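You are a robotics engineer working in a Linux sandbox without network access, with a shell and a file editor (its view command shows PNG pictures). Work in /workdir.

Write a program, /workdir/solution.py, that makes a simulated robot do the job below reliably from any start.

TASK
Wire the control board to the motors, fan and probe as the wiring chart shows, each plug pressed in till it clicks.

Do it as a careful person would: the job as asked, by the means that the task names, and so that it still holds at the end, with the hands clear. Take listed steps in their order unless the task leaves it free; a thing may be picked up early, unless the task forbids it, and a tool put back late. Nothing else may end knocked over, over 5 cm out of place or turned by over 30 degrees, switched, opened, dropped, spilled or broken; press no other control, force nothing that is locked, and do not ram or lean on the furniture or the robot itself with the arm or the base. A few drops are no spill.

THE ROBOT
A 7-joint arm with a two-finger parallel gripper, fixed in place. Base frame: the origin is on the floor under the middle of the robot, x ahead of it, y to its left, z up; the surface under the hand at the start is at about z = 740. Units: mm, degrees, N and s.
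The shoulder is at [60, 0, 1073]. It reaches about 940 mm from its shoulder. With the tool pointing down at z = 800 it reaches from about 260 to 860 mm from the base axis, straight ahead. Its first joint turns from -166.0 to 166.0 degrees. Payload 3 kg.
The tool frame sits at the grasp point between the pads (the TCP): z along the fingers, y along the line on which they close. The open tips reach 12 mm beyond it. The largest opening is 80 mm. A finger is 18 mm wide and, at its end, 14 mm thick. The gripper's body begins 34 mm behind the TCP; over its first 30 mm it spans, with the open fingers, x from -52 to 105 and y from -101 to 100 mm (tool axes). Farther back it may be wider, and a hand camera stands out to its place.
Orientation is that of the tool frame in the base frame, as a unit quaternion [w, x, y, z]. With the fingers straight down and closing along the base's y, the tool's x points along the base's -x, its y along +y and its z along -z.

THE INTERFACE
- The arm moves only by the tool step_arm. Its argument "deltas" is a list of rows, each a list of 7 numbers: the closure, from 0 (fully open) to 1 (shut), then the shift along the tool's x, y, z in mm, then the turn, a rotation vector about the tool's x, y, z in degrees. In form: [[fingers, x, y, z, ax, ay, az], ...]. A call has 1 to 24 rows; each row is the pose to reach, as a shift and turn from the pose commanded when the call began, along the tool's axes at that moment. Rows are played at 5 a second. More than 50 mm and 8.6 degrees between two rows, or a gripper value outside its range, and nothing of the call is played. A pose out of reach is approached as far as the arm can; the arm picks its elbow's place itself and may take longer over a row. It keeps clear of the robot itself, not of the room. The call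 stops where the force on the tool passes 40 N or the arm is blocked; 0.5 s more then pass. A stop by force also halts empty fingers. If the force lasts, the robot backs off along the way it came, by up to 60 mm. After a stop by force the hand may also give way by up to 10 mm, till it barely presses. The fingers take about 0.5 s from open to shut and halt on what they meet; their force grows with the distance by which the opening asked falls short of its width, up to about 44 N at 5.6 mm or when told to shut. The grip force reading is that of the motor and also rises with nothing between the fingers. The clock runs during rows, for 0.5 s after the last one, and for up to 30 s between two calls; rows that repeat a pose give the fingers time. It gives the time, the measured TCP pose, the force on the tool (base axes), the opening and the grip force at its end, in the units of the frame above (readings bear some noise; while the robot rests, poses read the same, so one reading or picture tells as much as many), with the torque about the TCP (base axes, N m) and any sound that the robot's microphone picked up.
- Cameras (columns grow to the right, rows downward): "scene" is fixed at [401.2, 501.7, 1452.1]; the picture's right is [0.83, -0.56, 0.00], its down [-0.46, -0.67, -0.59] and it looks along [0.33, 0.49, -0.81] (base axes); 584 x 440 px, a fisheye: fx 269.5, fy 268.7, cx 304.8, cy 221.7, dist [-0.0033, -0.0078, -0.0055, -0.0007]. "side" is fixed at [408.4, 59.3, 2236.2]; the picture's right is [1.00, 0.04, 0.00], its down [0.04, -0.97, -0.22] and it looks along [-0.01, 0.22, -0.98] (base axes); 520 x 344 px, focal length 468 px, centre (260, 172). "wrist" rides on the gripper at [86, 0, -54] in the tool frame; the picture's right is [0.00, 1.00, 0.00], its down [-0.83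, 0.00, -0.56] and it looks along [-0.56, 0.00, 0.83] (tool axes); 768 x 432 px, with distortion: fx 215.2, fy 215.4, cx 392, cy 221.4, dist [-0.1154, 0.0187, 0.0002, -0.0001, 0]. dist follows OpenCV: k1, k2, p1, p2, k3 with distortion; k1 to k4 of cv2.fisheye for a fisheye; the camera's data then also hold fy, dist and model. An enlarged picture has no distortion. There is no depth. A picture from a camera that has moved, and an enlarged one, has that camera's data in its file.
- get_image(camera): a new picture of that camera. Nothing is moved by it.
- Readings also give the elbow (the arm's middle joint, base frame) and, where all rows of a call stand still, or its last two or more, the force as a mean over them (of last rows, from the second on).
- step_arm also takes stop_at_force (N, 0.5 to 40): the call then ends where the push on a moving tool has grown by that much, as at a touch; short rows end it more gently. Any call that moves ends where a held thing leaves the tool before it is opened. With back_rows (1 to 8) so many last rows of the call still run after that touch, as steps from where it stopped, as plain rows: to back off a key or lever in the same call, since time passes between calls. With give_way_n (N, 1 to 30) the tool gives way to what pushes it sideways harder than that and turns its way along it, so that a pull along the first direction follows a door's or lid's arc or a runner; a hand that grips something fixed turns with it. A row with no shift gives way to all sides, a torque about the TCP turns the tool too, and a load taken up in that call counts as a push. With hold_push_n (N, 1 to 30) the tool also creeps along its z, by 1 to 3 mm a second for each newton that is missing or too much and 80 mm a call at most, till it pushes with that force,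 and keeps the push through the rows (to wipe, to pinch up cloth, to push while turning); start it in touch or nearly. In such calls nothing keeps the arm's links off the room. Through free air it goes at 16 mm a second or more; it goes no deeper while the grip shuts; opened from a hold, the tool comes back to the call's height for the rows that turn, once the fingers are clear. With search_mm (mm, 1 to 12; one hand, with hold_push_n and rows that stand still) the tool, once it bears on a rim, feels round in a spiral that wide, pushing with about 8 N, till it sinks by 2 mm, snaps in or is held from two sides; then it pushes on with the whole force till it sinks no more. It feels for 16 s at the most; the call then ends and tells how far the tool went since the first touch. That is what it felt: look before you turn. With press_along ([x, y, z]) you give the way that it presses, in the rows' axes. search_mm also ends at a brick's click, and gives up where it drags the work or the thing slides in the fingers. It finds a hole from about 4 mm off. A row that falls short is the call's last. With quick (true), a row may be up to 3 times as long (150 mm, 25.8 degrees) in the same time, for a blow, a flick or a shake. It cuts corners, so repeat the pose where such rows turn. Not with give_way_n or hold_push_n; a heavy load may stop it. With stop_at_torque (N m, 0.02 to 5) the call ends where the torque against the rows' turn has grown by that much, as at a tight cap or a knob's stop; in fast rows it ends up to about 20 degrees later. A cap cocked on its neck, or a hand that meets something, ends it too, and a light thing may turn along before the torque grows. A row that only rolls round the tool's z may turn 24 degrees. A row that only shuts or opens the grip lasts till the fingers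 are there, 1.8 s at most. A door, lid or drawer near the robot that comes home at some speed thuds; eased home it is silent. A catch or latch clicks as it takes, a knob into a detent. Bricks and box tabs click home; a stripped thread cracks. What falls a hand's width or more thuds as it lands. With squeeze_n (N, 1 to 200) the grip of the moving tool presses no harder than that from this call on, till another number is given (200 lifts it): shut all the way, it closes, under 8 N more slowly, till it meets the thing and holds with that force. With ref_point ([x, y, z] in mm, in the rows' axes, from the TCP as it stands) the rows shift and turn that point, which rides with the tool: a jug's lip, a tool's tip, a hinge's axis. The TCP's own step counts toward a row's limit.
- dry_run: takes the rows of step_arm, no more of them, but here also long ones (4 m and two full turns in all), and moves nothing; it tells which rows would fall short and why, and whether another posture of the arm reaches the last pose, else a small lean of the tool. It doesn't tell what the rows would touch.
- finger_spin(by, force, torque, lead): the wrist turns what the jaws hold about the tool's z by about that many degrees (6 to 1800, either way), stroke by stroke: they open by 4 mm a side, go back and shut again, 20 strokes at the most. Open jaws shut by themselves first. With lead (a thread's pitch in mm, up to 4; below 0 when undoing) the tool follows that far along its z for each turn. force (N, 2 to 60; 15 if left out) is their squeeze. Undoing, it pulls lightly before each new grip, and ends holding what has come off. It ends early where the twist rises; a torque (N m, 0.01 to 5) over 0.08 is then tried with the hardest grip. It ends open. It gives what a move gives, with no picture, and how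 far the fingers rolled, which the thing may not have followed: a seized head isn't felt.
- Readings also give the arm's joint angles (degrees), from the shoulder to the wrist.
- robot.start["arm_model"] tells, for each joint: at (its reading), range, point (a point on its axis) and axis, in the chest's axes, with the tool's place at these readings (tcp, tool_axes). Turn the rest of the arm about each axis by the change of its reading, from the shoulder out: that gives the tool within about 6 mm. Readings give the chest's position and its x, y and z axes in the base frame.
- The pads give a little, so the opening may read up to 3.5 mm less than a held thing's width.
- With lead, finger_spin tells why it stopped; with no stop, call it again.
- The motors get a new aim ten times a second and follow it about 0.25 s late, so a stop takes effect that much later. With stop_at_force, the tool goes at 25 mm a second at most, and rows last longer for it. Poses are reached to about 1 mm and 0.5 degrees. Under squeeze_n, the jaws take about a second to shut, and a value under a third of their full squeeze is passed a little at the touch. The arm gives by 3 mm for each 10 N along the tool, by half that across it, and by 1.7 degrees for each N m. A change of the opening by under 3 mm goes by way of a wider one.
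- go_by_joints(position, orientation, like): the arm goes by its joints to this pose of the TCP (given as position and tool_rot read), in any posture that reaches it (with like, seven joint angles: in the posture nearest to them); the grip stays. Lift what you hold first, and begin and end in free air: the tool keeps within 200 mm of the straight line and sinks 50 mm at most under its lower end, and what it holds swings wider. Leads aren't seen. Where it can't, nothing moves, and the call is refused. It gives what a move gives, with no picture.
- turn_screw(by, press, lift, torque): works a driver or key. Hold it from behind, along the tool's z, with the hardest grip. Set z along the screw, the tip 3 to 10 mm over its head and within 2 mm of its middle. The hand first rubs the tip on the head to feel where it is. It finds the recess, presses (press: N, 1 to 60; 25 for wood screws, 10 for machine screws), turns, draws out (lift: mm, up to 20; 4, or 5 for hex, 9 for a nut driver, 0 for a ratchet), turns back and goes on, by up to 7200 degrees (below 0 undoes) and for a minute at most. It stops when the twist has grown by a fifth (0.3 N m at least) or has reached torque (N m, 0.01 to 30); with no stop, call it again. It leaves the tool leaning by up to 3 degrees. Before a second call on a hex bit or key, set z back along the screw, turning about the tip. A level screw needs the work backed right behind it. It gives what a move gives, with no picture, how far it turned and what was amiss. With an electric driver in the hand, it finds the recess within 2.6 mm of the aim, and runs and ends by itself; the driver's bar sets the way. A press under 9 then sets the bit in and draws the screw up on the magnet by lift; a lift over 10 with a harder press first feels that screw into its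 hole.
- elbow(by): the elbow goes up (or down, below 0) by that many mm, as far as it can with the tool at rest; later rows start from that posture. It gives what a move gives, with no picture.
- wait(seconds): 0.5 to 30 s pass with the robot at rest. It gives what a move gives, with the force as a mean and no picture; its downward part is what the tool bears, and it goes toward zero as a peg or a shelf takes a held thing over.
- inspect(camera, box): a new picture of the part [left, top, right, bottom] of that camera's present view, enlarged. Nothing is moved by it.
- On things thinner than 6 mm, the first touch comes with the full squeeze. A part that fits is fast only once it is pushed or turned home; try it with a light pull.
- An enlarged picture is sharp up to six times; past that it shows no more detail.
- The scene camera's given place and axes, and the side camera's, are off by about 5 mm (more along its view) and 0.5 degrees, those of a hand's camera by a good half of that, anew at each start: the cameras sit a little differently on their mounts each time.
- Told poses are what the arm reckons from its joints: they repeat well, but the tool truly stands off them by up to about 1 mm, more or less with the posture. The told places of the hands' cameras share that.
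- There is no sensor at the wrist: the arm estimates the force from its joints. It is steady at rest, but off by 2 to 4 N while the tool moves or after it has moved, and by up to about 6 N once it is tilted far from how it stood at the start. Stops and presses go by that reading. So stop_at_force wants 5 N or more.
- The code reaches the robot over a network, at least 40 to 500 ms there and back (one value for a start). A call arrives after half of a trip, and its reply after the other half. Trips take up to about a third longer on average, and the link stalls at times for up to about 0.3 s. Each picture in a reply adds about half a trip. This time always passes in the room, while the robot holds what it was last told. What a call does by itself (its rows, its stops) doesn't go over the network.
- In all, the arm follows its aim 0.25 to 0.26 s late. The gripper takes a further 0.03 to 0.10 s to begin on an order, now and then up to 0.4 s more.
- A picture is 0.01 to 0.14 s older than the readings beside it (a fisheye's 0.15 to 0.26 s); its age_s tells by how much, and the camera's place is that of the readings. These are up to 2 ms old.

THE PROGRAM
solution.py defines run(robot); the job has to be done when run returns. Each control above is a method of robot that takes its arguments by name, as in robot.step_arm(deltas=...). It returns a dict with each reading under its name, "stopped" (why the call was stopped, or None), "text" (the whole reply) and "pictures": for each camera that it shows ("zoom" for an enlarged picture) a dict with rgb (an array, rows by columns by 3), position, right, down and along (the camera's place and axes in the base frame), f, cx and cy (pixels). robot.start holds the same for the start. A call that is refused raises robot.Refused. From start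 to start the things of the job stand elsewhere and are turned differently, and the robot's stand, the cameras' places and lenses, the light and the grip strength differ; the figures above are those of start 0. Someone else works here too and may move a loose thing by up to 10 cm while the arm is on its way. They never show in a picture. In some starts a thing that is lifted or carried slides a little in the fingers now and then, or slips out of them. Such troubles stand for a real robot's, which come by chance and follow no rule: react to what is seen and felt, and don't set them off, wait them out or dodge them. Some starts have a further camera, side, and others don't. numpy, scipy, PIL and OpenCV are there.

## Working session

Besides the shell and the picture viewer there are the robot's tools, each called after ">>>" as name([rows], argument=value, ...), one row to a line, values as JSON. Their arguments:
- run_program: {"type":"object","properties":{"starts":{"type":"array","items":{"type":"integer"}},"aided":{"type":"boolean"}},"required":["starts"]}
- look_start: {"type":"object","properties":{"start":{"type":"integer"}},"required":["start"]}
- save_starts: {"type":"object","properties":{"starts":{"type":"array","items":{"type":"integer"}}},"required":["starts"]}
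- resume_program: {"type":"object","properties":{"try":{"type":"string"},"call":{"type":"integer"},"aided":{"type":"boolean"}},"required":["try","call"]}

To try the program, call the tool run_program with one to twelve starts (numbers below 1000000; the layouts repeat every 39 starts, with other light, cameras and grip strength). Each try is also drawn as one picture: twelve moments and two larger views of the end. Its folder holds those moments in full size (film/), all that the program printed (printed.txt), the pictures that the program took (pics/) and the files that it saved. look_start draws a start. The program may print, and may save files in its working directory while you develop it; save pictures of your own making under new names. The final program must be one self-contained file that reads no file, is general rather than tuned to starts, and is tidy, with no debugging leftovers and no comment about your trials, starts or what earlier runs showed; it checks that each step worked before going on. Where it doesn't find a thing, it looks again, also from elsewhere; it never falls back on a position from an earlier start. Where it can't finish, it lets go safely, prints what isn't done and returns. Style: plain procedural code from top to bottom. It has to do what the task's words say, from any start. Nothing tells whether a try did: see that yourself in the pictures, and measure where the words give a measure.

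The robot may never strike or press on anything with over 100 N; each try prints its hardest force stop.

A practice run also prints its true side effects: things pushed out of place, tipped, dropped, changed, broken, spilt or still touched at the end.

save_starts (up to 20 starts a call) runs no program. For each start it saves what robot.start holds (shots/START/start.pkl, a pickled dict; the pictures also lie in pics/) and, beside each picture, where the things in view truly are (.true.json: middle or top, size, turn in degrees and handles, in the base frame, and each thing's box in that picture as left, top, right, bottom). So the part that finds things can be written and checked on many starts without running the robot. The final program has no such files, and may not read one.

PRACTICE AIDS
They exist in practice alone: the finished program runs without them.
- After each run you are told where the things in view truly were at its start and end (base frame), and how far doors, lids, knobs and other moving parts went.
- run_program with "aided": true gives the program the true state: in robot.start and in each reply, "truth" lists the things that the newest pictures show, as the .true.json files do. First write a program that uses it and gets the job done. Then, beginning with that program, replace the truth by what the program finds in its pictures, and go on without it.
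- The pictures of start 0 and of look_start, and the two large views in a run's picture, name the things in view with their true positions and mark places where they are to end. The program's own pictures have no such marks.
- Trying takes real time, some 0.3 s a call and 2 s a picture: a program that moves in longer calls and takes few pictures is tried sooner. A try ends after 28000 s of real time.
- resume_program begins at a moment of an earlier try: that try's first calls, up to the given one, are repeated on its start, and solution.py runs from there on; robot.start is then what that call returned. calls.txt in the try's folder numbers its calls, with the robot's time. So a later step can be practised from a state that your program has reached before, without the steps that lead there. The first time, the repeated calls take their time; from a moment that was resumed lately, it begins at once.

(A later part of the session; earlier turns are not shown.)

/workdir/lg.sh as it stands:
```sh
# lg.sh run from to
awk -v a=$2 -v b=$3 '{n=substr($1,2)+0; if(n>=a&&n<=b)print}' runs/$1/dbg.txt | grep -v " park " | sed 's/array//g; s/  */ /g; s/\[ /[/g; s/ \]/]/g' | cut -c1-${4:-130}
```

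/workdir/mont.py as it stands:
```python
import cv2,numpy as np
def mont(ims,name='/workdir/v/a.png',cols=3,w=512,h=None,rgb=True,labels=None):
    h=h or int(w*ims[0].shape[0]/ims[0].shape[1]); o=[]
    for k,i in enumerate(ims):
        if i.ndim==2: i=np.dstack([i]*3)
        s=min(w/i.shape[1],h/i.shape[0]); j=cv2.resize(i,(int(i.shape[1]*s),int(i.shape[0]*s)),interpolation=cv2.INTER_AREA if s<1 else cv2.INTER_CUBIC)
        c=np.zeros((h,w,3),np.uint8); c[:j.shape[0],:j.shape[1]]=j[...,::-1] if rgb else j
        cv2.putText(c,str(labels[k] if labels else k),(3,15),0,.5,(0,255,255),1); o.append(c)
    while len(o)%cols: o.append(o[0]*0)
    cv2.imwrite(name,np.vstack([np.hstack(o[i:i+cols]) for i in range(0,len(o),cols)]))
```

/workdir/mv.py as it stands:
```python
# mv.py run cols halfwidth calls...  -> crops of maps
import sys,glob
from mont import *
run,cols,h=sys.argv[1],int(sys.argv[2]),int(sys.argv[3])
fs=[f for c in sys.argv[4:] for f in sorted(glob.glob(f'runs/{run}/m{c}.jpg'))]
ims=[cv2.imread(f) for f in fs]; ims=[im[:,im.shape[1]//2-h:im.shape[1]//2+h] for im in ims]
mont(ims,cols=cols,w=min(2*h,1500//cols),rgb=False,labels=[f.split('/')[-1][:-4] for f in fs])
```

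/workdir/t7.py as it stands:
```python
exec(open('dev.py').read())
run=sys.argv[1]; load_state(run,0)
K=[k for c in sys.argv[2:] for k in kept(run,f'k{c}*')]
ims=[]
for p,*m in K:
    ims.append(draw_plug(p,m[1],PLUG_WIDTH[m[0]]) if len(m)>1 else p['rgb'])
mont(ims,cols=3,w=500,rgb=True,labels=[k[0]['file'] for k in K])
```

>>> run_program(starts=[83,107,114,53,40,65,50,74])

```text
start 83: the program ran to its end; ended at 726 s after 346 calls; force stops 0; side effects: none; picture: runs/015_start83/film.png
truly, at the start (base frame, mm): yellow lead middle [349.0, -298.0, 742.0]; yellow plug middle [335.0, -160.0, 745.0], turned 6.0 degrees; yellow plug middle [363.0, -435.0, 745.0], turned -174.0 degrees; green lead middle [373.0, 237.0, 743.0]; green plug middle [412.0, 369.0, 745.0], turned -13.0 degrees; green plug middle [340.0, 103.0, 745.0], turned 169.0 degrees; blue lead middle [392.0, 238.0, 742.0]; blue plug middle [352.0, 371.0, 745.0], turned 13.0 degrees; blue plug middle [431.0, 106.0, 745.0], turned -170.0 degrees; purple lead middle [467.0, -329.0, 743.0]; purple plug middle [505.0, -196.0, 745.0], turned -15.0 degrees; purple plug middle [431.0, -463.0, 745.0], turned 166.0 degrees; red lead middle [450.0, -354.0, 742.0]; red plug middle [410.0, -223.0, 745.0], turned 9.0 degrees; red plug middle [491.0, -486.0, 745.0], turned -167.0 degrees; orange lead middle [545.0, 147.0, 742.0]
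truly, at the end (base frame, mm): yellow lead middle [526.0, -51.0, 786.0]; yellow plug middle [491.0, -24.0, 775.0], turned 89.0 degrees; yellow plug middle [605.0, -34.0, 776.0], turned -90.0 degrees; green lead middle [523.0, -13.0, 791.0]; green plug middle [605.0, 38.0, 776.0], turned -90.0 degrees; green plug middle [491.0, -54.0, 775.0], turned 89.0 degrees; blue lead middle [514.0, -130.0, 786.0]; blue plug middle [605.0, -178.0, 776.0], turned -90.0 degrees; blue plug middle [491.0, -85.0, 775.0], turned 90.0 degrees; purple lead middle [519.0, -102.0, 793.0]; purple plug middle [491.0, -116.0, 775.0], turned 91.0 degrees; purple plug middle [605.0, -106.0, 776.0], turned -90.0 degrees; red lead middle [515.0, 38.0, 781.0]; red plug middle [451.0, -12.0, 775.0], turned 92.0 degrees; red plug middle [605.0, 110.0, 776.0], turned -90.0 degrees; orange lead middle [513.0, -177.0, 781.0]
12 plugged

start 107: the program crashed; ended at 992 s after 620 calls; force stops 0; side effects: none; picture: runs/015_start107/film.png
truly, at the start (base frame, mm): yellow lead middle [645.0, 212.0, 742.0]; yellow plug middle [559.0, 321.0, 745.0], turned 40.0 degrees; yellow plug middle [731.0, 104.0, 745.0], turned -141.0 degrees; green lead middle [192.0, 707.0, 742.0]; green plug middle [109.0, 818.0, 745.0], turned 38.0 degrees; green plug middle [278.0, 599.0, 745.0], turned -142.0 degrees; blue lead middle [252.0, 673.0, 742.0]; blue plug middle [182.0, 793.0, 745.0], turned 31.0 degrees; blue plug middle [326.0, 556.0, 745.0], turned -149.0 degrees; purple lead middle [597.0, 275.0, 743.0]; purple plug middle [464.0, 308.0, 745.0], turned 72.0 degrees; purple plug middle [734.0, 270.0, 745.0], turned -84.0 degrees; red lead middle [728.0, 351.0, 742.0];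 red plug middle [605.0, 415.0, 745.0], turned 62.0 degrees; red plug middle [849.0, 284.0, 745.0], turned -118.0 degrees; orange lead middle [399.0, 696.0, 742.0]
truly, at the end (base frame, mm): yellow lead middle [264.0, 712.0, 751.0]; yellow plug middle [336.0, 624.0, 747.0], turned 4.0 degrees; yellow plug middle [145.0, 767.0, 749.0], turned -29.0 degrees; green lead middle [469.0, 574.0, 780.0]; green plug middle [457.0, 521.0, 774.0], turned 135.0 degrees; green plug middle [472.0, 667.0, 776.0], turned -45.0 degrees; blue lead middle [529.0, 483.0, 785.0]; blue plug middle [479.0, 499.0, 775.0], turned 137.0 degrees; blue plug middle [625.0, 514.0, 776.0], turned -45.0 degrees; purple lead middle [504.0, 518.0, 786.0]; purple plug middle [574.0, 565.0, 776.0], turned -45.0 degrees; purple plug middle [500.0, 478.0, 775.0], turned 137.0 degrees; red lead middle [409.0, 602.0, 780.0]; red plug middle [398.0, 522.0, 775.0], turned 135.0 degrees; red plug middle [421.0, 718.0, 776.0], turned -45.0 degrees; orange lead middle [638.0, 342.0, 752.0]
Trying again: the arm was stopped on its way
Trying again: the plug is not squarely between the fingers
Trying again: the plug is not squarely between the fingers
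Trying again: the plug is not squarely between the fingers
Trying again: the plug is not squarely between the fingers
Trying again: the plug is not squarely between the fingers
Trying again: the plug is not squarely between the fingers
Trying again: the plug is not squarely between the fingers
Trying again: the plug is not squarely between the fingers
Trying again: the arm was stopped on its way
Traceback (most recent call last):
  File "solution.py", line 1181, in run
    wire(robot)
    ~~~~^^^^^^^
  File "solution.py", line 1165, in wire
    table = overview(robot, 0)
  File "solution.py", line 581, in overview
    go_look(robot, out_of(board, [x, 20, level]), ahead(), pitch, 420)
    ~~~~~~~^^^^^^^^^^^^^^^^^^^^^^^^^^^^^^^^^^^^^^^^^^^^^^^^^^^^^^^^^^^
  File "solution.py", line 337, in go_look
    return follow(robot, [pose])
  File "solution.py", line 303, in follow
    note(robot.go_by_joints(position=pose[0].tolist(), orientation=orientation.tolist(), like=posture.tolist()))
         ~~~~~~~~~~~~~~~~~~^^^^^^^^^^^^^^^^^^^^^^^^^^^^^^^^^^^^^^^^^^^^^^^^^^^^^^^^^^^^^^^^^^^^^^^^^^^^^^^^^^^^
  File "solution.py", line 364, in f
    if s.n>LIMIT[0]: raise RuntimeError('call limit')
                     ^^^^^^^^^^^^^^^^^^^^^^^^^^^^^^^^
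RuntimeError: call limit

start 114: the program ran to its end; ended at 703 s after 496 calls; force stops 0; side effects: none; picture: runs/015_start114/film.png
truly, at the start (base frame, mm): yellow lead middle [583.0, 170.0, 742.0]; yellow plug middle [468.0, 246.0, 745.0], turned 56.0 degrees; yellow plug middle [699.0, 93.0, 745.0], turned -124.0 degrees; green lead middle [311.0, 427.0, 742.0]; green plug middle [248.0, 551.0, 745.0], turned 28.0 degrees; green plug middle [378.0, 306.0, 745.0], turned -152.0 degrees; blue lead middle [325.0, 608.0, 742.0]; blue plug middle [267.0, 734.0, 745.0], turned 26.0 degrees; blue plug middle [388.0, 485.0, 745.0], turned -154.0 degrees; purple lead middle [718.0, 304.0, 742.0]; purple plug middle [627.0, 408.0, 745.0], turned 41.0 degrees; purple plug middle [810.0, 200.0, 745.0], turned -139.0 degrees; red lead middle [704.0, 364.0, 742.0]; red plug middle [599.0, 455.0, 745.0], turned 48.0 degrees; red plug middle [806.0, 270.0, 745.0], turned -132.0 degrees; orange lead middle [413.0, 664.0, 742.0]
truly, at the end (base frame, mm): yellow lead middle [506.0, 451.0, 792.0]; yellow plug middle [470.0, 436.0, 775.0], turned 134.0 degrees; yellow plug middle [558.0, 510.0, 776.0], turned -45.0 degrees; green lead middle [473.0, 466.0, 791.0]; green plug middle [507.0, 561.0, 776.0], turned -45.0 degrees; green plug middle [492.0, 415.0, 774.0], turned 135.0 degrees; blue lead middle [561.0, 377.0, 786.0]; blue plug middle [513.0, 393.0, 775.0], turned 136.0 degrees; blue plug middle [660.0, 408.0, 776.0], turned -45.0 degrees; purple lead middle [544.0, 402.0, 792.0]; purple plug middle [535.0, 371.0, 775.0], turned 136.0 degrees; purple plug middle [609.0, 459.0, 776.0], turned -45.0 degrees; red lead middle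 [440.0, 498.0, 786.0]; red plug middle [433.0, 416.0, 775.0], turned 135.0 degrees; red plug middle [456.0, 612.0, 776.0], turned -45.0 degrees; orange lead middle [596.0, 334.0, 780.0]
Trying again: a place is out of reach
Trying again: a place is out of reach
Trying again: a place is out of reach
Trying again: a place is out of reach
Trying again: a place is out of reach
Trying again: a place is out of reach
12 plugged

start 53: the program ran to its end; ended at 656 s after 341 calls; force stops 0; side effects: none; picture: runs/015_start53/film.png
truly, at the start (base frame, mm): yellow lead middle [505.0, 91.0, 742.0]; yellow plug middle [378.0, 144.0, 745.0], turned 68.0 degrees; yellow plug middle [635.0, 44.0, 745.0], turned -108.0 degrees; green lead middle [131.0, 427.0, 743.0]; green plug middle [15.0, 503.0, 745.0], turned 55.0 degrees; green plug middle [253.0, 363.0, 745.0], turned -115.0 degrees; blue lead middle [280.0, 495.0, 742.0]; blue plug middle [180.0, 590.0, 745.0], turned 48.0 degrees; blue plug middle [384.0, 403.0, 745.0], turned -132.0 degrees; purple lead middle [508.0, 211.0, 742.0]; purple plug middle [469.0, 343.0, 745.0], turned 16.0 degrees; purple plug middle [550.0, 79.0, 745.0], turned -163.0 degrees; red lead middle [622.0, 140.0, 743.0]; red plug middle [493.0, 191.0, 745.0], turned 69.0 degrees; red plug middle [748.0, 83.0, 745.0], turned -113.0 degrees; orange lead middle [223.0, 355.0, 742.0]
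truly, at the end (base frame, mm): yellow lead middle [392.0, 342.0, 795.0]; yellow plug middle [364.0, 330.0, 775.0], turned 133.0 degrees; yellow plug middle [452.0, 404.0, 776.0], turned -45.0 degrees; green lead middle [360.0, 362.0, 782.0]; green plug middle [401.0, 455.0, 776.0], turned -45.0 degrees; green plug middle [386.0, 308.0, 775.0], turned 135.0 degrees; blue lead middle [457.0, 269.0, 783.0]; blue plug middle [554.0, 302.0, 776.0], turned -45.0 degrees; blue plug middle [408.0, 287.0, 775.0], turned 136.0 degrees; purple lead middle [433.0, 302.0, 790.0]; purple plug middle [429.0, 265.0, 775.0], turned 136.0 degrees; purple plug middle [503.0, 353.0, 776.0], turned -45.0 degrees; red lead middle [335.0, 391.0, 783.0]; red plug middle [327.0, 310.0, 775.0], turned 135.0 degrees; red plug middle [350.0, 506.0, 776.0], turned -45.0 degrees; orange lead middle [487.0, 237.0, 782.0]
12 plugged

start 40: the program crashed; ended at 1008 s after 620 calls; force stops 0; side effects: wb yellow lead b is still touched; picture: runs/015_start40/film.png
truly, at the start (base frame, mm): yellow lead middle [571.0, 156.0, 742.0]; yellow plug middle [476.0, 256.0, 745.0], turned 44.0 degrees; yellow plug middle [666.0, 55.0, 745.0], turned -136.0 degrees; green lead middle [295.0, 504.0, 742.0]; green plug middle [241.0, 632.0, 745.0], turned 24.0 degrees; green plug middle [354.0, 379.0, 745.0], turned -156.0 degrees; blue lead middle [179.0, 564.0, 742.0]; blue plug middle [112.0, 685.0, 745.0], turned 30.0 degrees; blue plug middle [251.0, 446.0, 745.0], turned -150.0 degrees; purple lead middle [652.0, 234.0, 742.0]; purple plug middle [566.0, 342.0, 745.0], turned 39.0 degrees; purple plug middle [740.0, 127.0, 745.0], turned -141.0 degrees; red lead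 middle [705.0, 214.0, 742.0]; red plug middle [611.0, 316.0, 745.0], turned 42.0 degrees; red plug middle [796.0, 110.0, 745.0], turned -138.0 degrees; orange lead middle [283.0, 707.0, 742.0]
truly, at the end (base frame, mm): yellow lead middle [574.0, 150.0, 776.0]; yellow plug middle [483.0, 248.0, 745.0], turned 42.0 degrees; yellow plug middle [665.0, 55.0, 816.0], turned -137.0 degrees; green lead middle [295.0, 504.0, 742.0]; green plug middle [241.0, 632.0, 745.0], turned 24.0 degrees; green plug middle [354.0, 379.0, 745.0], turned -156.0 degrees; blue lead middle [594.0, 329.0, 755.0]; blue plug middle [577.0, 276.0, 750.0], turned -126.0 degrees; blue plug middle [625.0, 443.0, 775.0], turned -45.0 degrees; purple lead middle [758.0, 187.0, 763.0]; purple plug middle [758.0, 166.0, 745.0], turned -174.0 degrees; purple plug middle [752.0, 283.0, 750.0], turned 61.0 degrees; red lead middle [676.0, 214.0, 742.0]; red plug middle [565.0, 297.0, 745.0], turned 53.0 degrees; red plug middle [782.0, 124.0, 745.0], turned -130.0 degrees; orange lead middle [283.0, 707.0, 742.0]
Trying again: the plug does not lie as the map showed
Trying again: the plug did not click
Trying again: the plug did not click
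Trying again: the plug sits badly between the fingers
Trying again: the plug does not lie as the map showed
Trying again: the plug does not lie as the map showed
Trying again: a place is out of reach
Trying again: a place is out of reach
Trying again: a place is out of reach
Trying again: something is in the fingers' way
Trying again: the plug is not squarely between the fingers
Trying again: the plug does not lie as the map showed
Trying again: the plug does not lie as the map showed
Trying again: the cable was missed
Trying again: the plug is not squarely between the fingers
Traceback (most recent call last):
  File "solution.py", line 1181, in run
    wire(robot)
    ~~~~^^^^^^^
  File "solution.py", line 1168, in wire
    connect(robot, name, part, table, standing)
    ~~~~~~~^^^^^^^^^^^^^^^^^^^^^^^^^^^^^^^^^^^^
  File "solution.py", line 1141, in connect
    clicked = plug_in(robot, name, part, table)
  File "solution.py", line 1001, in plug_in
    carry_to_rail(robot, name, table)
    ~~~~~~~~~~~~~^^^^^^^^^^^^^^^^^^^^
  File "solution.py", line 951, in carry_to_rail
    follow(robot, course, [before])
    ~~~~~~^^^^^^^^^^^^^^^^^^^^^^^^^
  File "solution.py", line 303, in follow
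    note(robot.go_by_joints(position=pose[0].tolist(), orientation=orientation.tolist(), like=posture.tolist()))
         ~~~~~~~~~~~~~~~~~~^^^^^^^^^^^^^^^^^^^^^^^^^^^^^^^^^^^^^^^^^^^^^^^^^^^^^^^^^^^^^^^^^^^^^^^^^^^^^^^^^^^^
  File "solution.py", line 364, in f
    if s.n>LIMIT[0]: raise RuntimeError('call limit')
                     ^^^^^^^^^^^^^^^^^^^^^^^^^^^^^^^^
RuntimeError: call limit

start 65: the program ran to its end; ended at 892 s after 567 calls; force stops 0; side effects: none; picture: runs/015_start65/film.png
truly, at the start (base frame, mm): yellow lead middle [526.0, 180.0, 742.0]; yellow plug middle [417.0, 266.0, 745.0], turned 52.0 degrees; yellow plug middle [634.0, 94.0, 745.0], turned -128.0 degrees; green lead middle [206.0, 505.0, 744.0]; green plug middle [92.0, 584.0, 745.0], turned 56.0 degrees; green plug middle [324.0, 433.0, 745.0], turned -123.0 degrees; blue lead middle [278.0, 450.0, 742.0]; blue plug middle [205.0, 566.0, 745.0], turned 34.0 degrees; blue plug middle [365.0, 343.0, 745.0], turned -138.0 degrees; purple lead middle [738.0, 239.0, 742.0]; purple plug middle [639.0, 336.0, 745.0], turned 46.0 degrees; purple plug middle [838.0, 143.0, 745.0], turned -134.0 degrees; red lead middle [707.0, 214.0, 742.0]; red plug middle [801.0, 113.0, 745.0], turned -136.0 degrees; orange lead middle [338.0, 666.0, 742.0]; orange plug middle [221.0, 740.0, 745.0], turned 56.0 degrees
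truly, at the end (base frame, mm): yellow lead middle [507.0, 451.0, 790.0]; yellow plug middle [470.0, 436.0, 775.0], turned 134.0 degrees; yellow plug middle [558.0, 510.0, 776.0], turned -45.0 degrees; green lead middle [475.0, 464.0, 794.0]; green plug middle [492.0, 414.0, 775.0], turned 135.0 degrees; green plug middle [507.0, 561.0, 776.0], turned -45.0 degrees; blue lead middle [567.0, 372.0, 787.0]; blue plug middle [514.0, 392.0, 775.0], turned 136.0 degrees; purple lead middle [541.0, 410.0, 786.0]; purple plug middle [535.0, 371.0, 775.0], turned 135.0 degrees; purple plug middle [609.0, 459.0, 776.0], turned -45.0 degrees; red lead middle [443.0, 496.0, 782.0]; red plug middle [433.0, 416.0, 775.0], turned 135.0 degrees; red plug middle [456.0, 612.0, 776.0], turned -45.0 degrees; orange lead middle [681.0, 235.0, 755.0]; orange plug middle [696.0, 100.0, 748.0], turned 9.0 degrees
Trying again: the arm was stopped on its way
Trying again: something is in the fingers' way
Trying again: something is in the fingers' way
Trying again: something is in the fingers' way
Trying again: something is in the fingers' way
Trying again: something is in the fingers' way
Trying again: something is in the fingers' way
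Trying again: something is in the fingers' way
11 plugged

start 50: the program ran to its end; ended at 635 s after 375 calls; force stops 0; side effects: none; picture: runs/015_start50/film.png
truly, at the start (base frame, mm): yellow lead middle [477.0, 129.0, 742.0]; yellow plug middle [353.0, 190.0, 745.0], turned 68.0 degrees; yellow plug middle [595.0, 57.0, 745.0], turned -124.0 degrees; green lead middle [139.0, 496.0, 742.0]; green plug middle [60.0, 610.0, 745.0], turned 36.0 degrees; green plug middle [222.0, 386.0, 745.0], turned -144.0 degrees; blue lead middle [71.0, 534.0, 742.0]; blue plug middle [0.0, 653.0, 745.0], turned 32.0 degrees; blue plug middle [146.0, 417.0, 745.0], turned -148.0 degrees; purple lead middle [417.0, 200.0, 742.0]; purple plug middle [293.0, 261.0, 745.0], turned 64.0 degrees; purple plug middle [542.0, 139.0, 745.0], turned -116.0 degrees; red lead middle [554.0, 274.0, 742.0]; red plug middle [479.0, 390.0, 745.0], turned 32.0 degrees; red plug middle [626.0, 155.0, 745.0], turned -148.0 degrees; orange lead middle [194.0, 640.0, 742.0]
truly, at the end (base frame, mm): yellow lead middle [363.0, 447.0, 795.0]; yellow plug middle [329.0, 437.0, 775.0], turned 134.0 degrees; yellow plug middle [417.0, 510.0, 776.0], turned -45.0 degrees; green lead middle [335.0, 463.0, 784.0]; green plug middle [351.0, 415.0, 774.0], turned 135.0 degrees; green plug middle [366.0, 561.0, 776.0], turned -45.0 degrees; blue lead middle [420.0, 377.0, 784.0]; blue plug middle [372.0, 392.0, 775.0], turned 137.0 degrees; blue plug middle [518.0, 408.0, 775.0], turned -45.0 degrees; purple lead middle [398.0, 410.0, 787.0]; purple plug middle [394.0, 371.0, 775.0], turned 136.0 degrees; purple plug middle [468.0, 459.0, 776.0], turned -45.0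 degrees; red lead middle [302.0, 497.0, 781.0]; red plug middle [292.0, 416.0, 775.0], turned 135.0 degrees; red plug middle [315.0, 612.0, 776.0], turned -45.0 degrees; orange lead middle [454.0, 349.0, 777.0]
Trying again: the arm was stopped on its way
12 plugged

start 74: the program ran to its end; ended at 661 s after 424 calls; force stops 0; side effects: none; picture: runs/015_start74/film.png
truly, at the start (base frame, mm): yellow lead middle [728.0, 112.0, 742.0]; yellow plug middle [596.0, 153.0, 745.0], turned 73.0 degrees; yellow plug middle [861.0, 71.0, 745.0], turned -107.0 degrees; green lead middle [298.0, 390.0, 742.0]; green plug middle [211.0, 499.0, 745.0], turned 40.0 degrees; green plug middle [388.0, 285.0, 745.0], turned -140.0 degrees; blue lead middle [299.0, 572.0, 742.0]; blue plug middle [192.0, 660.0, 745.0], turned 52.0 degrees; blue plug middle [409.0, 488.0, 745.0], turned -128.0 degrees; purple lead middle [813.0, 207.0, 742.0]; purple plug middle [698.0, 284.0, 745.0], turned 57.0 degrees; purple plug middle [929.0, 131.0, 745.0], turned -123.0 degrees; red lead middle [791.0, 154.0, 742.0]; red plug middle [670.0, 220.0, 745.0], turned 60.0 degrees; red plug middle [910.0, 83.0, 745.0], turned -120.0 degrees; orange lead middle [332.0, 604.0, 742.0]
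truly, at the end (base frame, mm): yellow lead middle [531.0, 421.0, 797.0]; yellow plug middle [593.0, 475.0, 776.0], turned -45.0 degrees; yellow plug middle [506.0, 401.0, 775.0], turned 135.0 degrees; green lead middle [507.0, 430.0, 790.0]; green plug middle [543.0, 526.0, 776.0], turned -45.0 degrees; green plug middle [527.0, 379.0, 775.0], turned 135.0 degrees; blue lead middle [597.0, 343.0, 786.0]; blue plug middle [549.0, 358.0, 775.0], turned 135.0 degrees; blue plug middle [696.0, 373.0, 776.0], turned -45.0 degrees; purple lead middle [585.0, 363.0, 798.0]; purple plug middle [645.0, 424.0, 776.0], turned -45.0 degrees; purple plug middle [570.0, 336.0, 775.0], turned 136.0 degrees; red lead middle [477.0, 463.0, 782.0]; red plug middle [492.0, 577.0, 776.0], turned -45.0 degrees; red plug middle [469.0, 381.0, 775.0], turned 135.0 degrees; orange lead middle [634.0, 309.0, 783.0]
Trying again: a place is out of reach
Trying again: a place is out of reach
Trying again: the arm was stopped on its way
12 plugged
```

```bash
cd /workdir; cp -r src src_015; cat > ev.sh <<'E'
# ev.sh run [n]
grep -E "PICK|PRESS|TROUBLE|REFUSED|SLID|SHIFT|CHECK|pop|thud|left the" runs/$1/dbg.txt | grep -v "loose set() standing set()" | grep -vE "PRESS.*snap$" | sed 's/array//g; s/  */ /g; s/\[ /[/g; s/ \]/]/g; s/\.[0-9]*//g; s/[(),]//g' | cut -c1-${3:-100} | head -${2:-40}
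E
sh ev.sh 015_start40 24; echo; sh ev.sh 015_start107 22
```

```text
[18 27] PICK FEED rail [[148 1] 82 [423 -29] -96] [[1 25 25] [2 15 25] [3 35  25] [5 45  25] [0 25  
[20 33] TROUBLE the plug does not lie as the map showed
[33 47] PICK FEED rail [[147 1] 83 [422 -29] -96] [[1 25 25] [2 15 25] [3 35  25] [5 45  25] [0 25  
[59 91] PICK FEED board [[213 -63] -106] [[5 45  25] [6 48  25]]
[85 134] PICK Z rail [[-158 -141] -109 [-413 -71] 78 [222 146] 179] [[0 25  25] [1 15  25] [3 35  25
[111 182] PICK Z board [[306 -38] -98 [222 146] 177] [[5 45  25] [6 48  25]]
[130 221] PRESS Z board [-6 -0 5] 
[132 223] SLID
[134 239] PRESS Z board [-3 -2 0] 
[142 254] TROUBLE the plug did not click
[159 276] PICK Z board [[292 -36] -100 [222 143] 177 [226 168] -10] [[5 45  25] [6 48  25]]
[177 316] PRESS Z board [-5 0 5] 
[181 336] PRESS Z board [-11 5 -3] 
[189 352] TROUBLE the plug did not click
[203 370] CHECK loose {'FEED' 'board'} standing {'FEED' 'board'}
[206 373] PICK FEED board [] []
[214 387] TROUBLE the plug sits badly between the fingers
[228 407] CHECK loose set standing {'FEED' 'board'}
[231 410] PICK FEED board [] []
[240 421] SHIFT FEED [40 56 33] -173 13
[246 433]  [40 56 83] F [-0 -0 -2] w 2 [43 38 1 103 -1 40 -8] EXTRA {'heard': 'pop'}
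[261 459] CHECK loose {'FEED' 'rail'} standing {'FEED' 'board'}
[264 462] PICK Z board [[270 -0] -81 [225 166] -9] []
[273 473] SHIFT Z [212 7 36] -138 13

[22 31] PICK FEED rail [[359 16] -42 [145 -143] 120] [[0 25  25] [1 15  25] [3 35  25] [5 45  25] [0
[48 81] PICK FEED board [[222 -0] -79] [[4 45  25] [5 48  25]]
[74 122] PICK Z rail [[-398 -2] 77 [-136 -66] -105] [[2 25  25] [7 15  25] [3 35  25] [5 45  25] [0 
[100 167] PICK Z board [[310 12] -74] [[5 45 25] [5 48  25]]
[126 208] PICK X rail [[203 -69] 84 [475 -100] -95] [[0 25  25] [1 15  25] [3 35  25] [5 45  25] [0 
[137 225] REFUSED [76 37 -1 55 -25 90 -85]
[138 230] TROUBLE the arm was stopped on its way
[141 232]  [29 -8 403] F [1 -0 -1] w 20 [119 84 -113 108 85 83 119] EXTRA {'heard': 'thud thud'}
[156 260] PICK X rail [[117 -108] -112 [-26 86] -14] [[2 25  25] [2 15  25]]
[163 271] TROUBLE the plug is not squarely between the fingers
[180 292] PICK X rail [[-26 86] -15 [118 -108] -113] [[2 25  25] [2 15  25]]
[187 303] TROUBLE the plug is not squarely between the fingers
[204 324] PICK X rail [[-26 86] -15 [117 -109] -113] [[2 25  25] [2 15  25]]
[213 334] SHIFT X [90 -97 23] -140 23
[232 368] PICK X rail [[405 -57] -116 [141 -32] 51] [[0 25  25] [1 15  25] [3 35  25] [4 45  25] [0 
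[239 381] TROUBLE the plug is not squarely between the fingers
[256 401] PICK X rail [[141  -32] 52 [404 -57] -118] [[0 25  25] [2 15  25] [3 35  25] [4 45  25] [0
[263 414] TROUBLE the plug is not squarely between the fingers
[280 435] PICK X rail [[404 -58] -118 [140 -32] 51] [[0 25  25] [1 15  25] [3 35  25] [4 45  25] [0 
[289 450] SHIFT X [170 -52 11] 71 13
[308 487] PICK X rail [[148 -23] 62 [410 -65] -125] [[0 25  25] [1 15  25] [3 35  25] [4 45  25] [0 
[315 500] TROUBLE the plug is not squarely between the fingers
```

```bash
cd /workdir && sh lg.sh 015_start40 111 135 150; sh lg.sh 015_start107 133 142 220; python t7.py 015_start40 020 119 128 132 175 179; ls runs/015_start40/k1[0-3]*; grep -h -A2 REFUSED runs/015_*/dbg.txt | sed 's/array//g; s/  */ /g' | cut -c1-200 | head -30
```

```text
[111 182.4] PICK Z board [(([306.5, -38.7]), -98), (([222.7, 146.7]), 177)] [([5.4, 45. , 25.]), ([6.2, 48. , 25.])]
[111 182.4] plan 15.91 1 1
[112 187.0] . [258.8 -118.2 125.8] F [1.7 -0.3 -1.9] w 79.5 [29 19 0 130 -69 49 -43]
[113 187.0] plug 0.13 [297.9 -35.5 -23.3] -97.7
[113 187.0] plan 13.58 1 1
[114 189.3] . [291.6 -34.7 70.8] F [-0.9 2. -3.1] w 79.5 [21 37 8 109 -71 53 -45]
[115 189.3] fit 0.23 0.16 [650.8 202.7 748.4] [-2.2 -3.5]
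[115 189.3] plug 0.23 [297.6 -35.9 -23.3] -96.61
[116 191.2] . [290.9 -35.4 31.7] F [0. -0.6 -0.7] w 25.1 [21 42 7 107 -74 51 -42]
[117 192.9] . [291. -35. 14.6] F [0.4 -0.8 -1.6] w 25.1 [22 44 7 106 -75 50 -41]
[118 194.2] . [291.1 -34.9 14.8] F [0.6 -0.8 -1.8] w 14.2 [22 44 7 106 -75 50 -41]
[119 194.2] hold 0.24 [-0.6 -1.3 1.3] [0. 3.7 -0.2]
[120 196.2] . [263. -13. 75.] F [-0.2 1.2 -3.5] w 14.2 [23 38 10 107 -69 55 -46]
[120 196.2] plan 12.05 5 6
[121 198.1] . [214.1 -20.7 84.5] F [1. 0.6 -2.3] w 14.2 [13 46 27 93 -49 79 -24]
[122 199.6] . [164.3 -28.8 93.6] F [3.2 2.5 -2.] w 14.2 [4 49 37 89 -30 84 6]
[123 201.3] . [114.6 -36.9 88.1] F [2. -0.4 -0.7] w 14.2 [-11 40 48 117 -42 48 18]
[124 202.4] . [114.7 -37.1 88.1] F [0.5 0. -0.6] w 14.2 [-19 47 58 116 -52 54 24]
[125 204.2] . [64.8 -44.3 81.9] F [2. -0.3 0.9] w 14.2 [-25 47 58 129 -89 30 55]
[126 206.4] . [14.9 -52.4 76.9] F [-0.8 0.7 0.1] w 14.2 [-29 57 64 134 -146 36 100]
[127 208.5] . [14.7 -10.4 56.8] F [-4.1 -0.6 0.8] w 14.2 [-25 65 62 126 -146 37 94]
[128 208.5] hold 0.07 [1.1 -1.3 0.5] [-0. 3.3 0.1]
[129 209.8] . [14.5 -9.9 56.9] F [-5.5 -0.1 4.2] w 14.2 [-24 65 62 126 -146 37 94]
[130 221.9] . [14.9 -15.5 51.2] F [0. 0.5 -0.5] w 14.2 [-24 65 62 128 -152 42 96] STOP stopped in row 6: it sank and bears again, or is held from two 
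[130 221.9] PRESS Z board [-6.6 -0.1 5.4] 
[131 223.0] . [14.8 -15.8 56.] F [-1.2 0.3 -2.6] w 14.2 [-24 65 62 129 -151 42 96]
[132 223.0] hold 0.08 [1.2 -1.3 0.3] [-0. 3.2 0.1]
[132 223.0] SLID
[133 224.5] . [15. -11.3 56.8] F [-4.1 0.1 -1.2] w 14.2 [-25 66 62 126 -146 37 94]
[134 239.2] . [12.9 -11.5 50.2] F [-3. 1.4 1.7] w 14.2 [-24 66 61 128 -155 44 97] STOP stopped in row 6: it sank and bears again, or is held from two 
[134 239.2] PRESS Z board [-3.9 -2.2 0.6] 
[135 240.5] . [13.1 -11.2 57.1] F [-1.3 1.7 -1.4] w 14.2 [-24 65 62 129 -154 44 97]
[133 220.8] . [206.8 -68.7 15.4] F [0.6 1.2 -0.2] w 13.9 [27 41 0 108 37 42 48]
[134 220.8] hold 0.14 [-0.5 -0.6 -0.] [0. 2.7 0.5]
[135 222.8] . [206.3 -69.5 85.7] F [-0.2 2.3 -3.7] w 13.9 [28 32 -1 111 34 48 52]
[135 222.8] LAY 64 [-225.4 -15.4 -23.1]
[135 222.8] plan 6.01 6 6
[136 225.0] . [205.8 -30.2 400.4] F [0.9 0.8 -2.5] w 13.9 [36 3 -5 110 13 49 73]
[137 225.0] REFUSED [76. 37. -1. 55. -25. 90. -85.]
[138 230.1] . [29.2 -8.7 403.6] F [0.5 -0.5 -0.8] w 14.0 [119 84 -113 109 85 83 118] EXTRA {'out of reach, approached as far as the arm can': 'row 9 (row 9: joint 7 at its end (1 is at the shoulder); short by 6.0 mm and 
[138 230.1] TROUBLE the arm was stopped on its way
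[141 232.0] . [29.2 -8.7 403.6] F [1.5 -0.7 -1.2] w 20.0 [119 84 -113 108 85 83 119] EXTRA {'heard': 'thud, thud'}
[142 233.6] . [28.7 -12.1 432.6] F [2.3 1.2 -2.3] w 20.0 [115 88 -120 106 89 91 119] EXTRA {'out of reach, approached as far as the arm can': 'row 4 (row 4: joint 7 at its end (1 is at the shoulder); short by 10.0 mm and
[142 233.6] plan 7.96 1 1
runs/015_start40/k102_hold.pkl
runs/015_start40/k113_look.pkl
runs/015_start40/k115_look.pkl
runs/015_start40/k119_hold.pkl
runs/015_start40/k128_hold.pkl
runs/015_start40/k132_hold.pkl
[137 225.0] REFUSED [ 76. 37. -1. 55. -25. 90. -85.]
[138 230.1] . [ 29.2 -8.7 403.6] F [ 0.5 -0.5 -0.8] w 14.0 [ 119 84 -113 109 85 83 118] EXTRA {'out of reach, approached as far as the arm can': 'row 9 (row 9: joint 7 at its end (1 is at the shoulder
[138 230.1] TROUBLE the arm was stopped on its way
--
[551 873.4] REFUSED [ 20. 35. -2. 65. 1. 55. -179.]
[552 877.2] . [175. 53.5 406.2] F [ 0.6 1.2 -1.5] w 12.0 [ 97 72 -105 95 90 82 118] EXTRA {'out of reach, approached as far as the arm can': 'row 14 (row 14: joint 7 at its end (1 is at the shoulder);
[552 877.2] TROUBLE the arm was stopped on its way
--
[189 321.5] REFUSED [ 13. -8. 68. 133. 29. 26. 112.]
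[190 324.1] . [-282.4 -35.9 284.7] F [2. 0.2 1.6] w 14.2 [124 1 -42 134 19 20 120] EXTRA {'out of reach, approached as far as the arm can': 'row 7 (row 7: joint 7 at its end (1 is at the shoulder); sh
[190 324.1] TROUBLE the arm was stopped on its way
--
[84 155.3] REFUSED [ 5. 22. 22. 140. -12. -4. -189.]
[85 157.8] . [108.3 91.6 117.3] F [ 1.6 -1.6 -0.5] w 14.3 [ 8 21 23 141 8 -4 -206]
[86 159.6] . [107.2 92.9 45.4] F [ 1. -0.6 0.3] w 14.3 [ 14 33 14 137 -6 -13 -195]
--
[242 455.3] REFUSED [ 110. -31. -34. 144. -23. 37. -198.]
[243 458.9] . [-269.4 -27.3 400.3] F [2.9 1.1 1. ] w 12.2 [ 34 -32 37 142 37 42 119]
[244 466.9] . [384.1 -31.3 410.9] F [-1.1 -2. -1.4] w 12.2 [ 7 -8 -6 124 -2 39 -179]
--
[238 396.5] REFUSED [ 4. 12. 6. 99. -2. 44. -178.]
[239 401.8] . [239.9 -15.2 406.9] F [-2.2 0.5 -0.4] w 12.3 [-90 -77 68 110 92 87 118] EXTRA {'out of reach, approached as far as the arm can': 'row 16 (row 16: joint 7 at its end (1 is at the shoulder
[239 401.8] TROUBLE the arm was stopped on its way
--
[348 536.8] REFUSED [ 1. 18. 6. 91. -3. 46. -178.]
[349 541.3] . [242. -25.7 407.1] F [ 0.6 -0.4 0.5] w 12.0 [-97 -76 69 106 92 87 118] EXTRA {'out of reach, approached as far as the arm can': 'row 16 (row 16: joint 7 at its end (1 is at the shoulder)
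[349 541.3] TROUBLE the arm was stopped on its way
```

View /workdir/v/a.png

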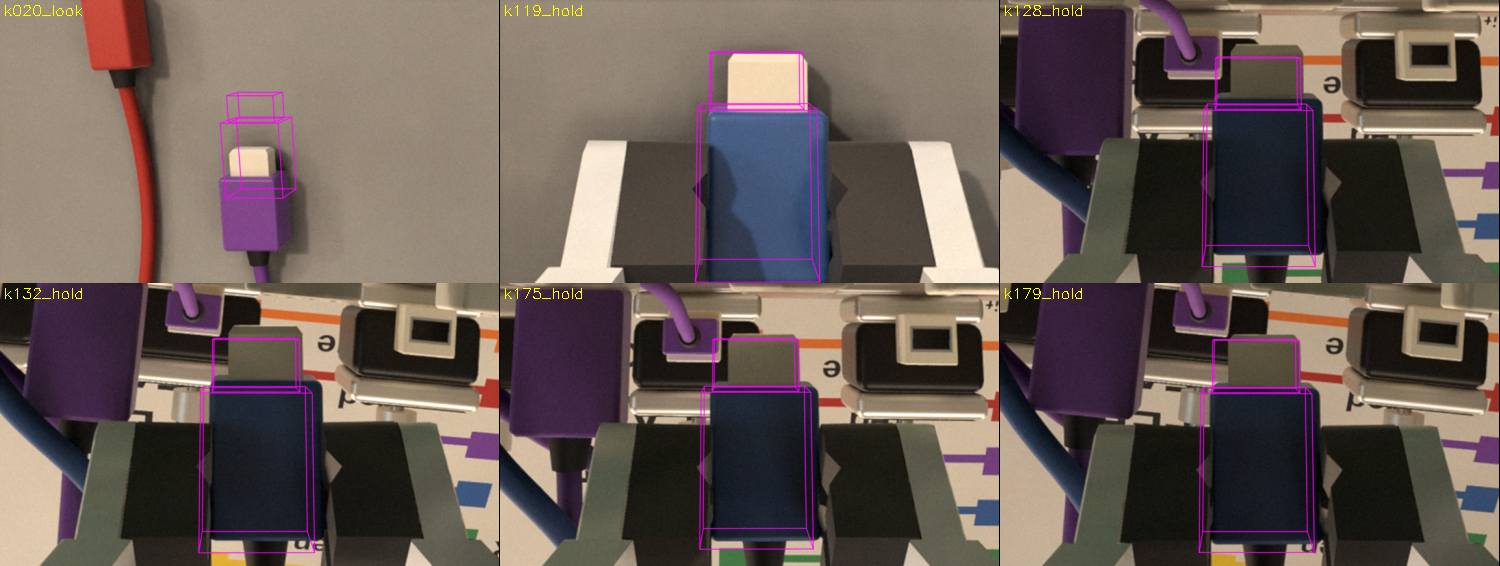

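```bash
cd /workdir && for s in 40 107 83 114 53 65 50 74; do grep -E "adjust|frames" runs/015_start$s/dbg.txt | tail -2 | sed 's/  */ /g' | tr '\n' ' '; echo; grep PRESS runs/015_start$s/dbg.txt | sed 's/  */ /g; s/^.*PRESS //; s/ snap//; s/\[ /[/' | tr '\n' ' '; echo; echo; done; python mv.py 015_start40 2 380 111 159 206; cp v/a.png v/b.png;  python t7.py 015_start40 150 152 197 199; ls runs/015_start40/k1[5-9]*
```

```text
[15 22.8] adjust [144, 102, 0, 128, 120, 92, 92] 0.21 [-1.5 -4.5 1.3 -0.4 0.3 -0.1] [15 22.8] frames [466.5 439.1 769.9] 44.86 [ -2.9 119.8 7.5] 0.13 
FEED rail [2.8 -0.3 0.4] FEED board [2.5 -3.1 0.2] Z rail [2.3 0.2 -2.9] Z board [-6.6 -0.1 5.4]  Z board [-3.9 -2.2 0.6]  Z board [-5.5 0.7 5.6]  Z board [-11.9 5.2 -3.3]  

[19 27.7] adjust [144, 110, 114, 144, 120, 85, 72] 0.17 [ 2.3 0.3 -3. 0.2 -0.1 -0.1] [19 27.7] frames [467.7 509.6 768.1] 44.95 [ 0.1 120.8 7.7] -0.06 
FEED rail [1.3 -0.2 0.8] FEED board [0.2 -0.5 0.3] Z rail [0.4 -0.2 0.4] Z board [0.2 0. 0. ] Y rail [0.6 0.3 0.4] Y board [-6.9 -1.2 -2.7]  Y board [0. -0.2 0.6] FAN rail [0.6 0.2 0.5] FAN board [0.8 -0.3 0.7] PROBE rail [0.6 0.2 0.5] 

[17 30.9] adjust [137, 119, 144, 106, 120, 91, 93] 0.19 [-1.4 3.1 0.4 -0.1 0.3 0.1] [17 30.9] frames [490.9 -70.3 767.8] -0.0 [ -0.1 120.7 7.6] -0.02 
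X rail [0.8 0.2 0.6] X board [-1.8 -0.3 0.3] Y rail [0.6 0.1 0.3] Y board [-0. 0.1 0.1] FEED rail [0.5 0.1 0.4] FEED board [0.1 -0.2 0. ] Z rail [1. 0.4 0. ] Z board [-0.5 0.1 -0.1] FAN rail [0.5 -0.2 0.2] FAN board [-1.1 0.3 -1. ] PROBE rail [0.5 -0.2 0.4] PROBE board [0.3 0.1 0.2] 

[14 19.3] adjust [144, 114, 144, 134, 120, 96, 96] 0.15 [ 1.8 -2.5 0.4 -0.1 0. -0. ] [14 19.3] frames [502.2 404.1 768.7] 45.14 [ 0.1 120.3 7.6] -0.04 
FEED rail [1.3 -0.1 0.5] FEED board [0.9 0.2 0.9] Z rail [0.7 -0.1 0.6] Z board [0.4 0.4 0.3] X rail [1.4 -0.2 -0. ] X board [-0. 0.1 0. ] Y rail [1.4 -0. 1.2] Y board [-0.9 0.1 -1.2] FAN rail [1.3 -0.2 0.1] FAN board [0.2 0.2 -0.6] PROBE rail [0.8 -0.2 0.6] PROBE board [0.8 -0.1 0.2] 

[15 26.5] adjust [144, 58, 144, 142, 114, 90, 92] 0.16 [-0.9 -3.2 -0.4 -0.1 0.2 0.1] [15 26.5] frames [396.2 297.1 768.4] 44.99 [ -0.2 120.5 7.5] -0.07 
FEED rail [0.8 -0.1 0.3] FEED board [0.5 -0.4 0.8] Z rail [1.5 -0.5 0.4] Z board [0.5 -1. 0.6] X rail [0.9 -0. 0.4] X board [0.6 -0.4 0.5] Y rail [0.5 -0.1 0.6] Y board [0.5 -0.3 0.7] PROBE rail [1.1 0.4 0.7] PROBE board [1. 0.5 1.3] FAN rail [1. 0.2 0.1] FAN board [0.3 -0.7 0.4] 

[14 20.9] adjust [144, 142, 144, 124, 120, 90, 94] 0.26 [-2.9 -1.3 -1.8 0. 0.3 0.2] [14 20.9] frames [503.4 403.5 768.9] 44.84 [ -0.4 120.3 7.7] 0.04 
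FEED rail [1.4 -0.4 0. ] FEED board [0.5 -0.6 0.1] X rail [1. 0.1 0.1] X board [0.9 0.1 0.7] Z rail [-0.9 -0.2 -5.3] Z board [0.3 -0.7 0.2] Y rail [1.2 -0.1 0.6] Y board [1. 0.1 0.6] PROBE rail [1.6 -0. 0.1] FAN rail [1.2 -0.1 0.4] FAN board [1.3 0.1 0.8] 

[15 22.8] adjust [136, 49, 108, 62, 78, 96, 96] 0.24 [ 0.5 -0.3 -1.7 -0.9 0.5 0.3] [15 22.8] frames [361.7 404.2 768.1] 45.01 [ -0. 119.8 8.6] 0.06 
FEED rail [1.3 -0.1 0.4] FEED board [-0.3 -0. 1.1] Z rail [-0.6 0.2 -0.2] Z board [0.1 -0.4 1.2] X rail [1. 0.3 -0. ] X board [-0.7 0.2 -0.5] Y rail [1. 0.5 0.1] Y board [-0.5 -0.3 0.4] PROBE rail [0.4 -0.1 -0.9] PROBE board [-1.2 0. 1.7] FAN rail [1.6 0.3 0.1] FAN board [0.2 0.3 1.5] 

[15 20.5] adjust [144, 111, 144, 108, 120, 96, 96] 0.14 [-1.2 -1. -3.4 -0.1 -0. 0.4] [15 20.5] frames [538.1 368.6 768.6] 45.06 [ 0.2 120. 7.7] 0.01 
X rail [0.5 0.3 0.9] X board [0.5 -0.1 0.9] Y rail [1. -0.1 0.7] Y board [0.4 -0.4 0.8] FEED rail [0.8 0.2 0.5] FEED board [0.6 0.3 1. ] Z rail [1. -0. 0.1] Z board [-1.6 -0.2 -1.7] FAN rail [1.3 0. 1.2] FAN board [0.6 0.1 1.1] PROBE rail [0.5 -0.2 0.4] PROBE board [1.2 -0. -0.2] 

runs/015_start40/k150_check.pkl
runs/015_start40/k152_check.pkl
runs/015_start40/k154_check.pkl
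runs/015_start40/k156_check.pkl
runs/015_start40/k161_look.pkl
runs/015_start40/k163_look.pkl
runs/015_start40/k167_hold.pkl
runs/015_start40/k175_hold.pkl
runs/015_start40/k179_hold.pkl
runs/015_start40/k197_check.pkl
runs/015_start40/k199_check.pkl
```

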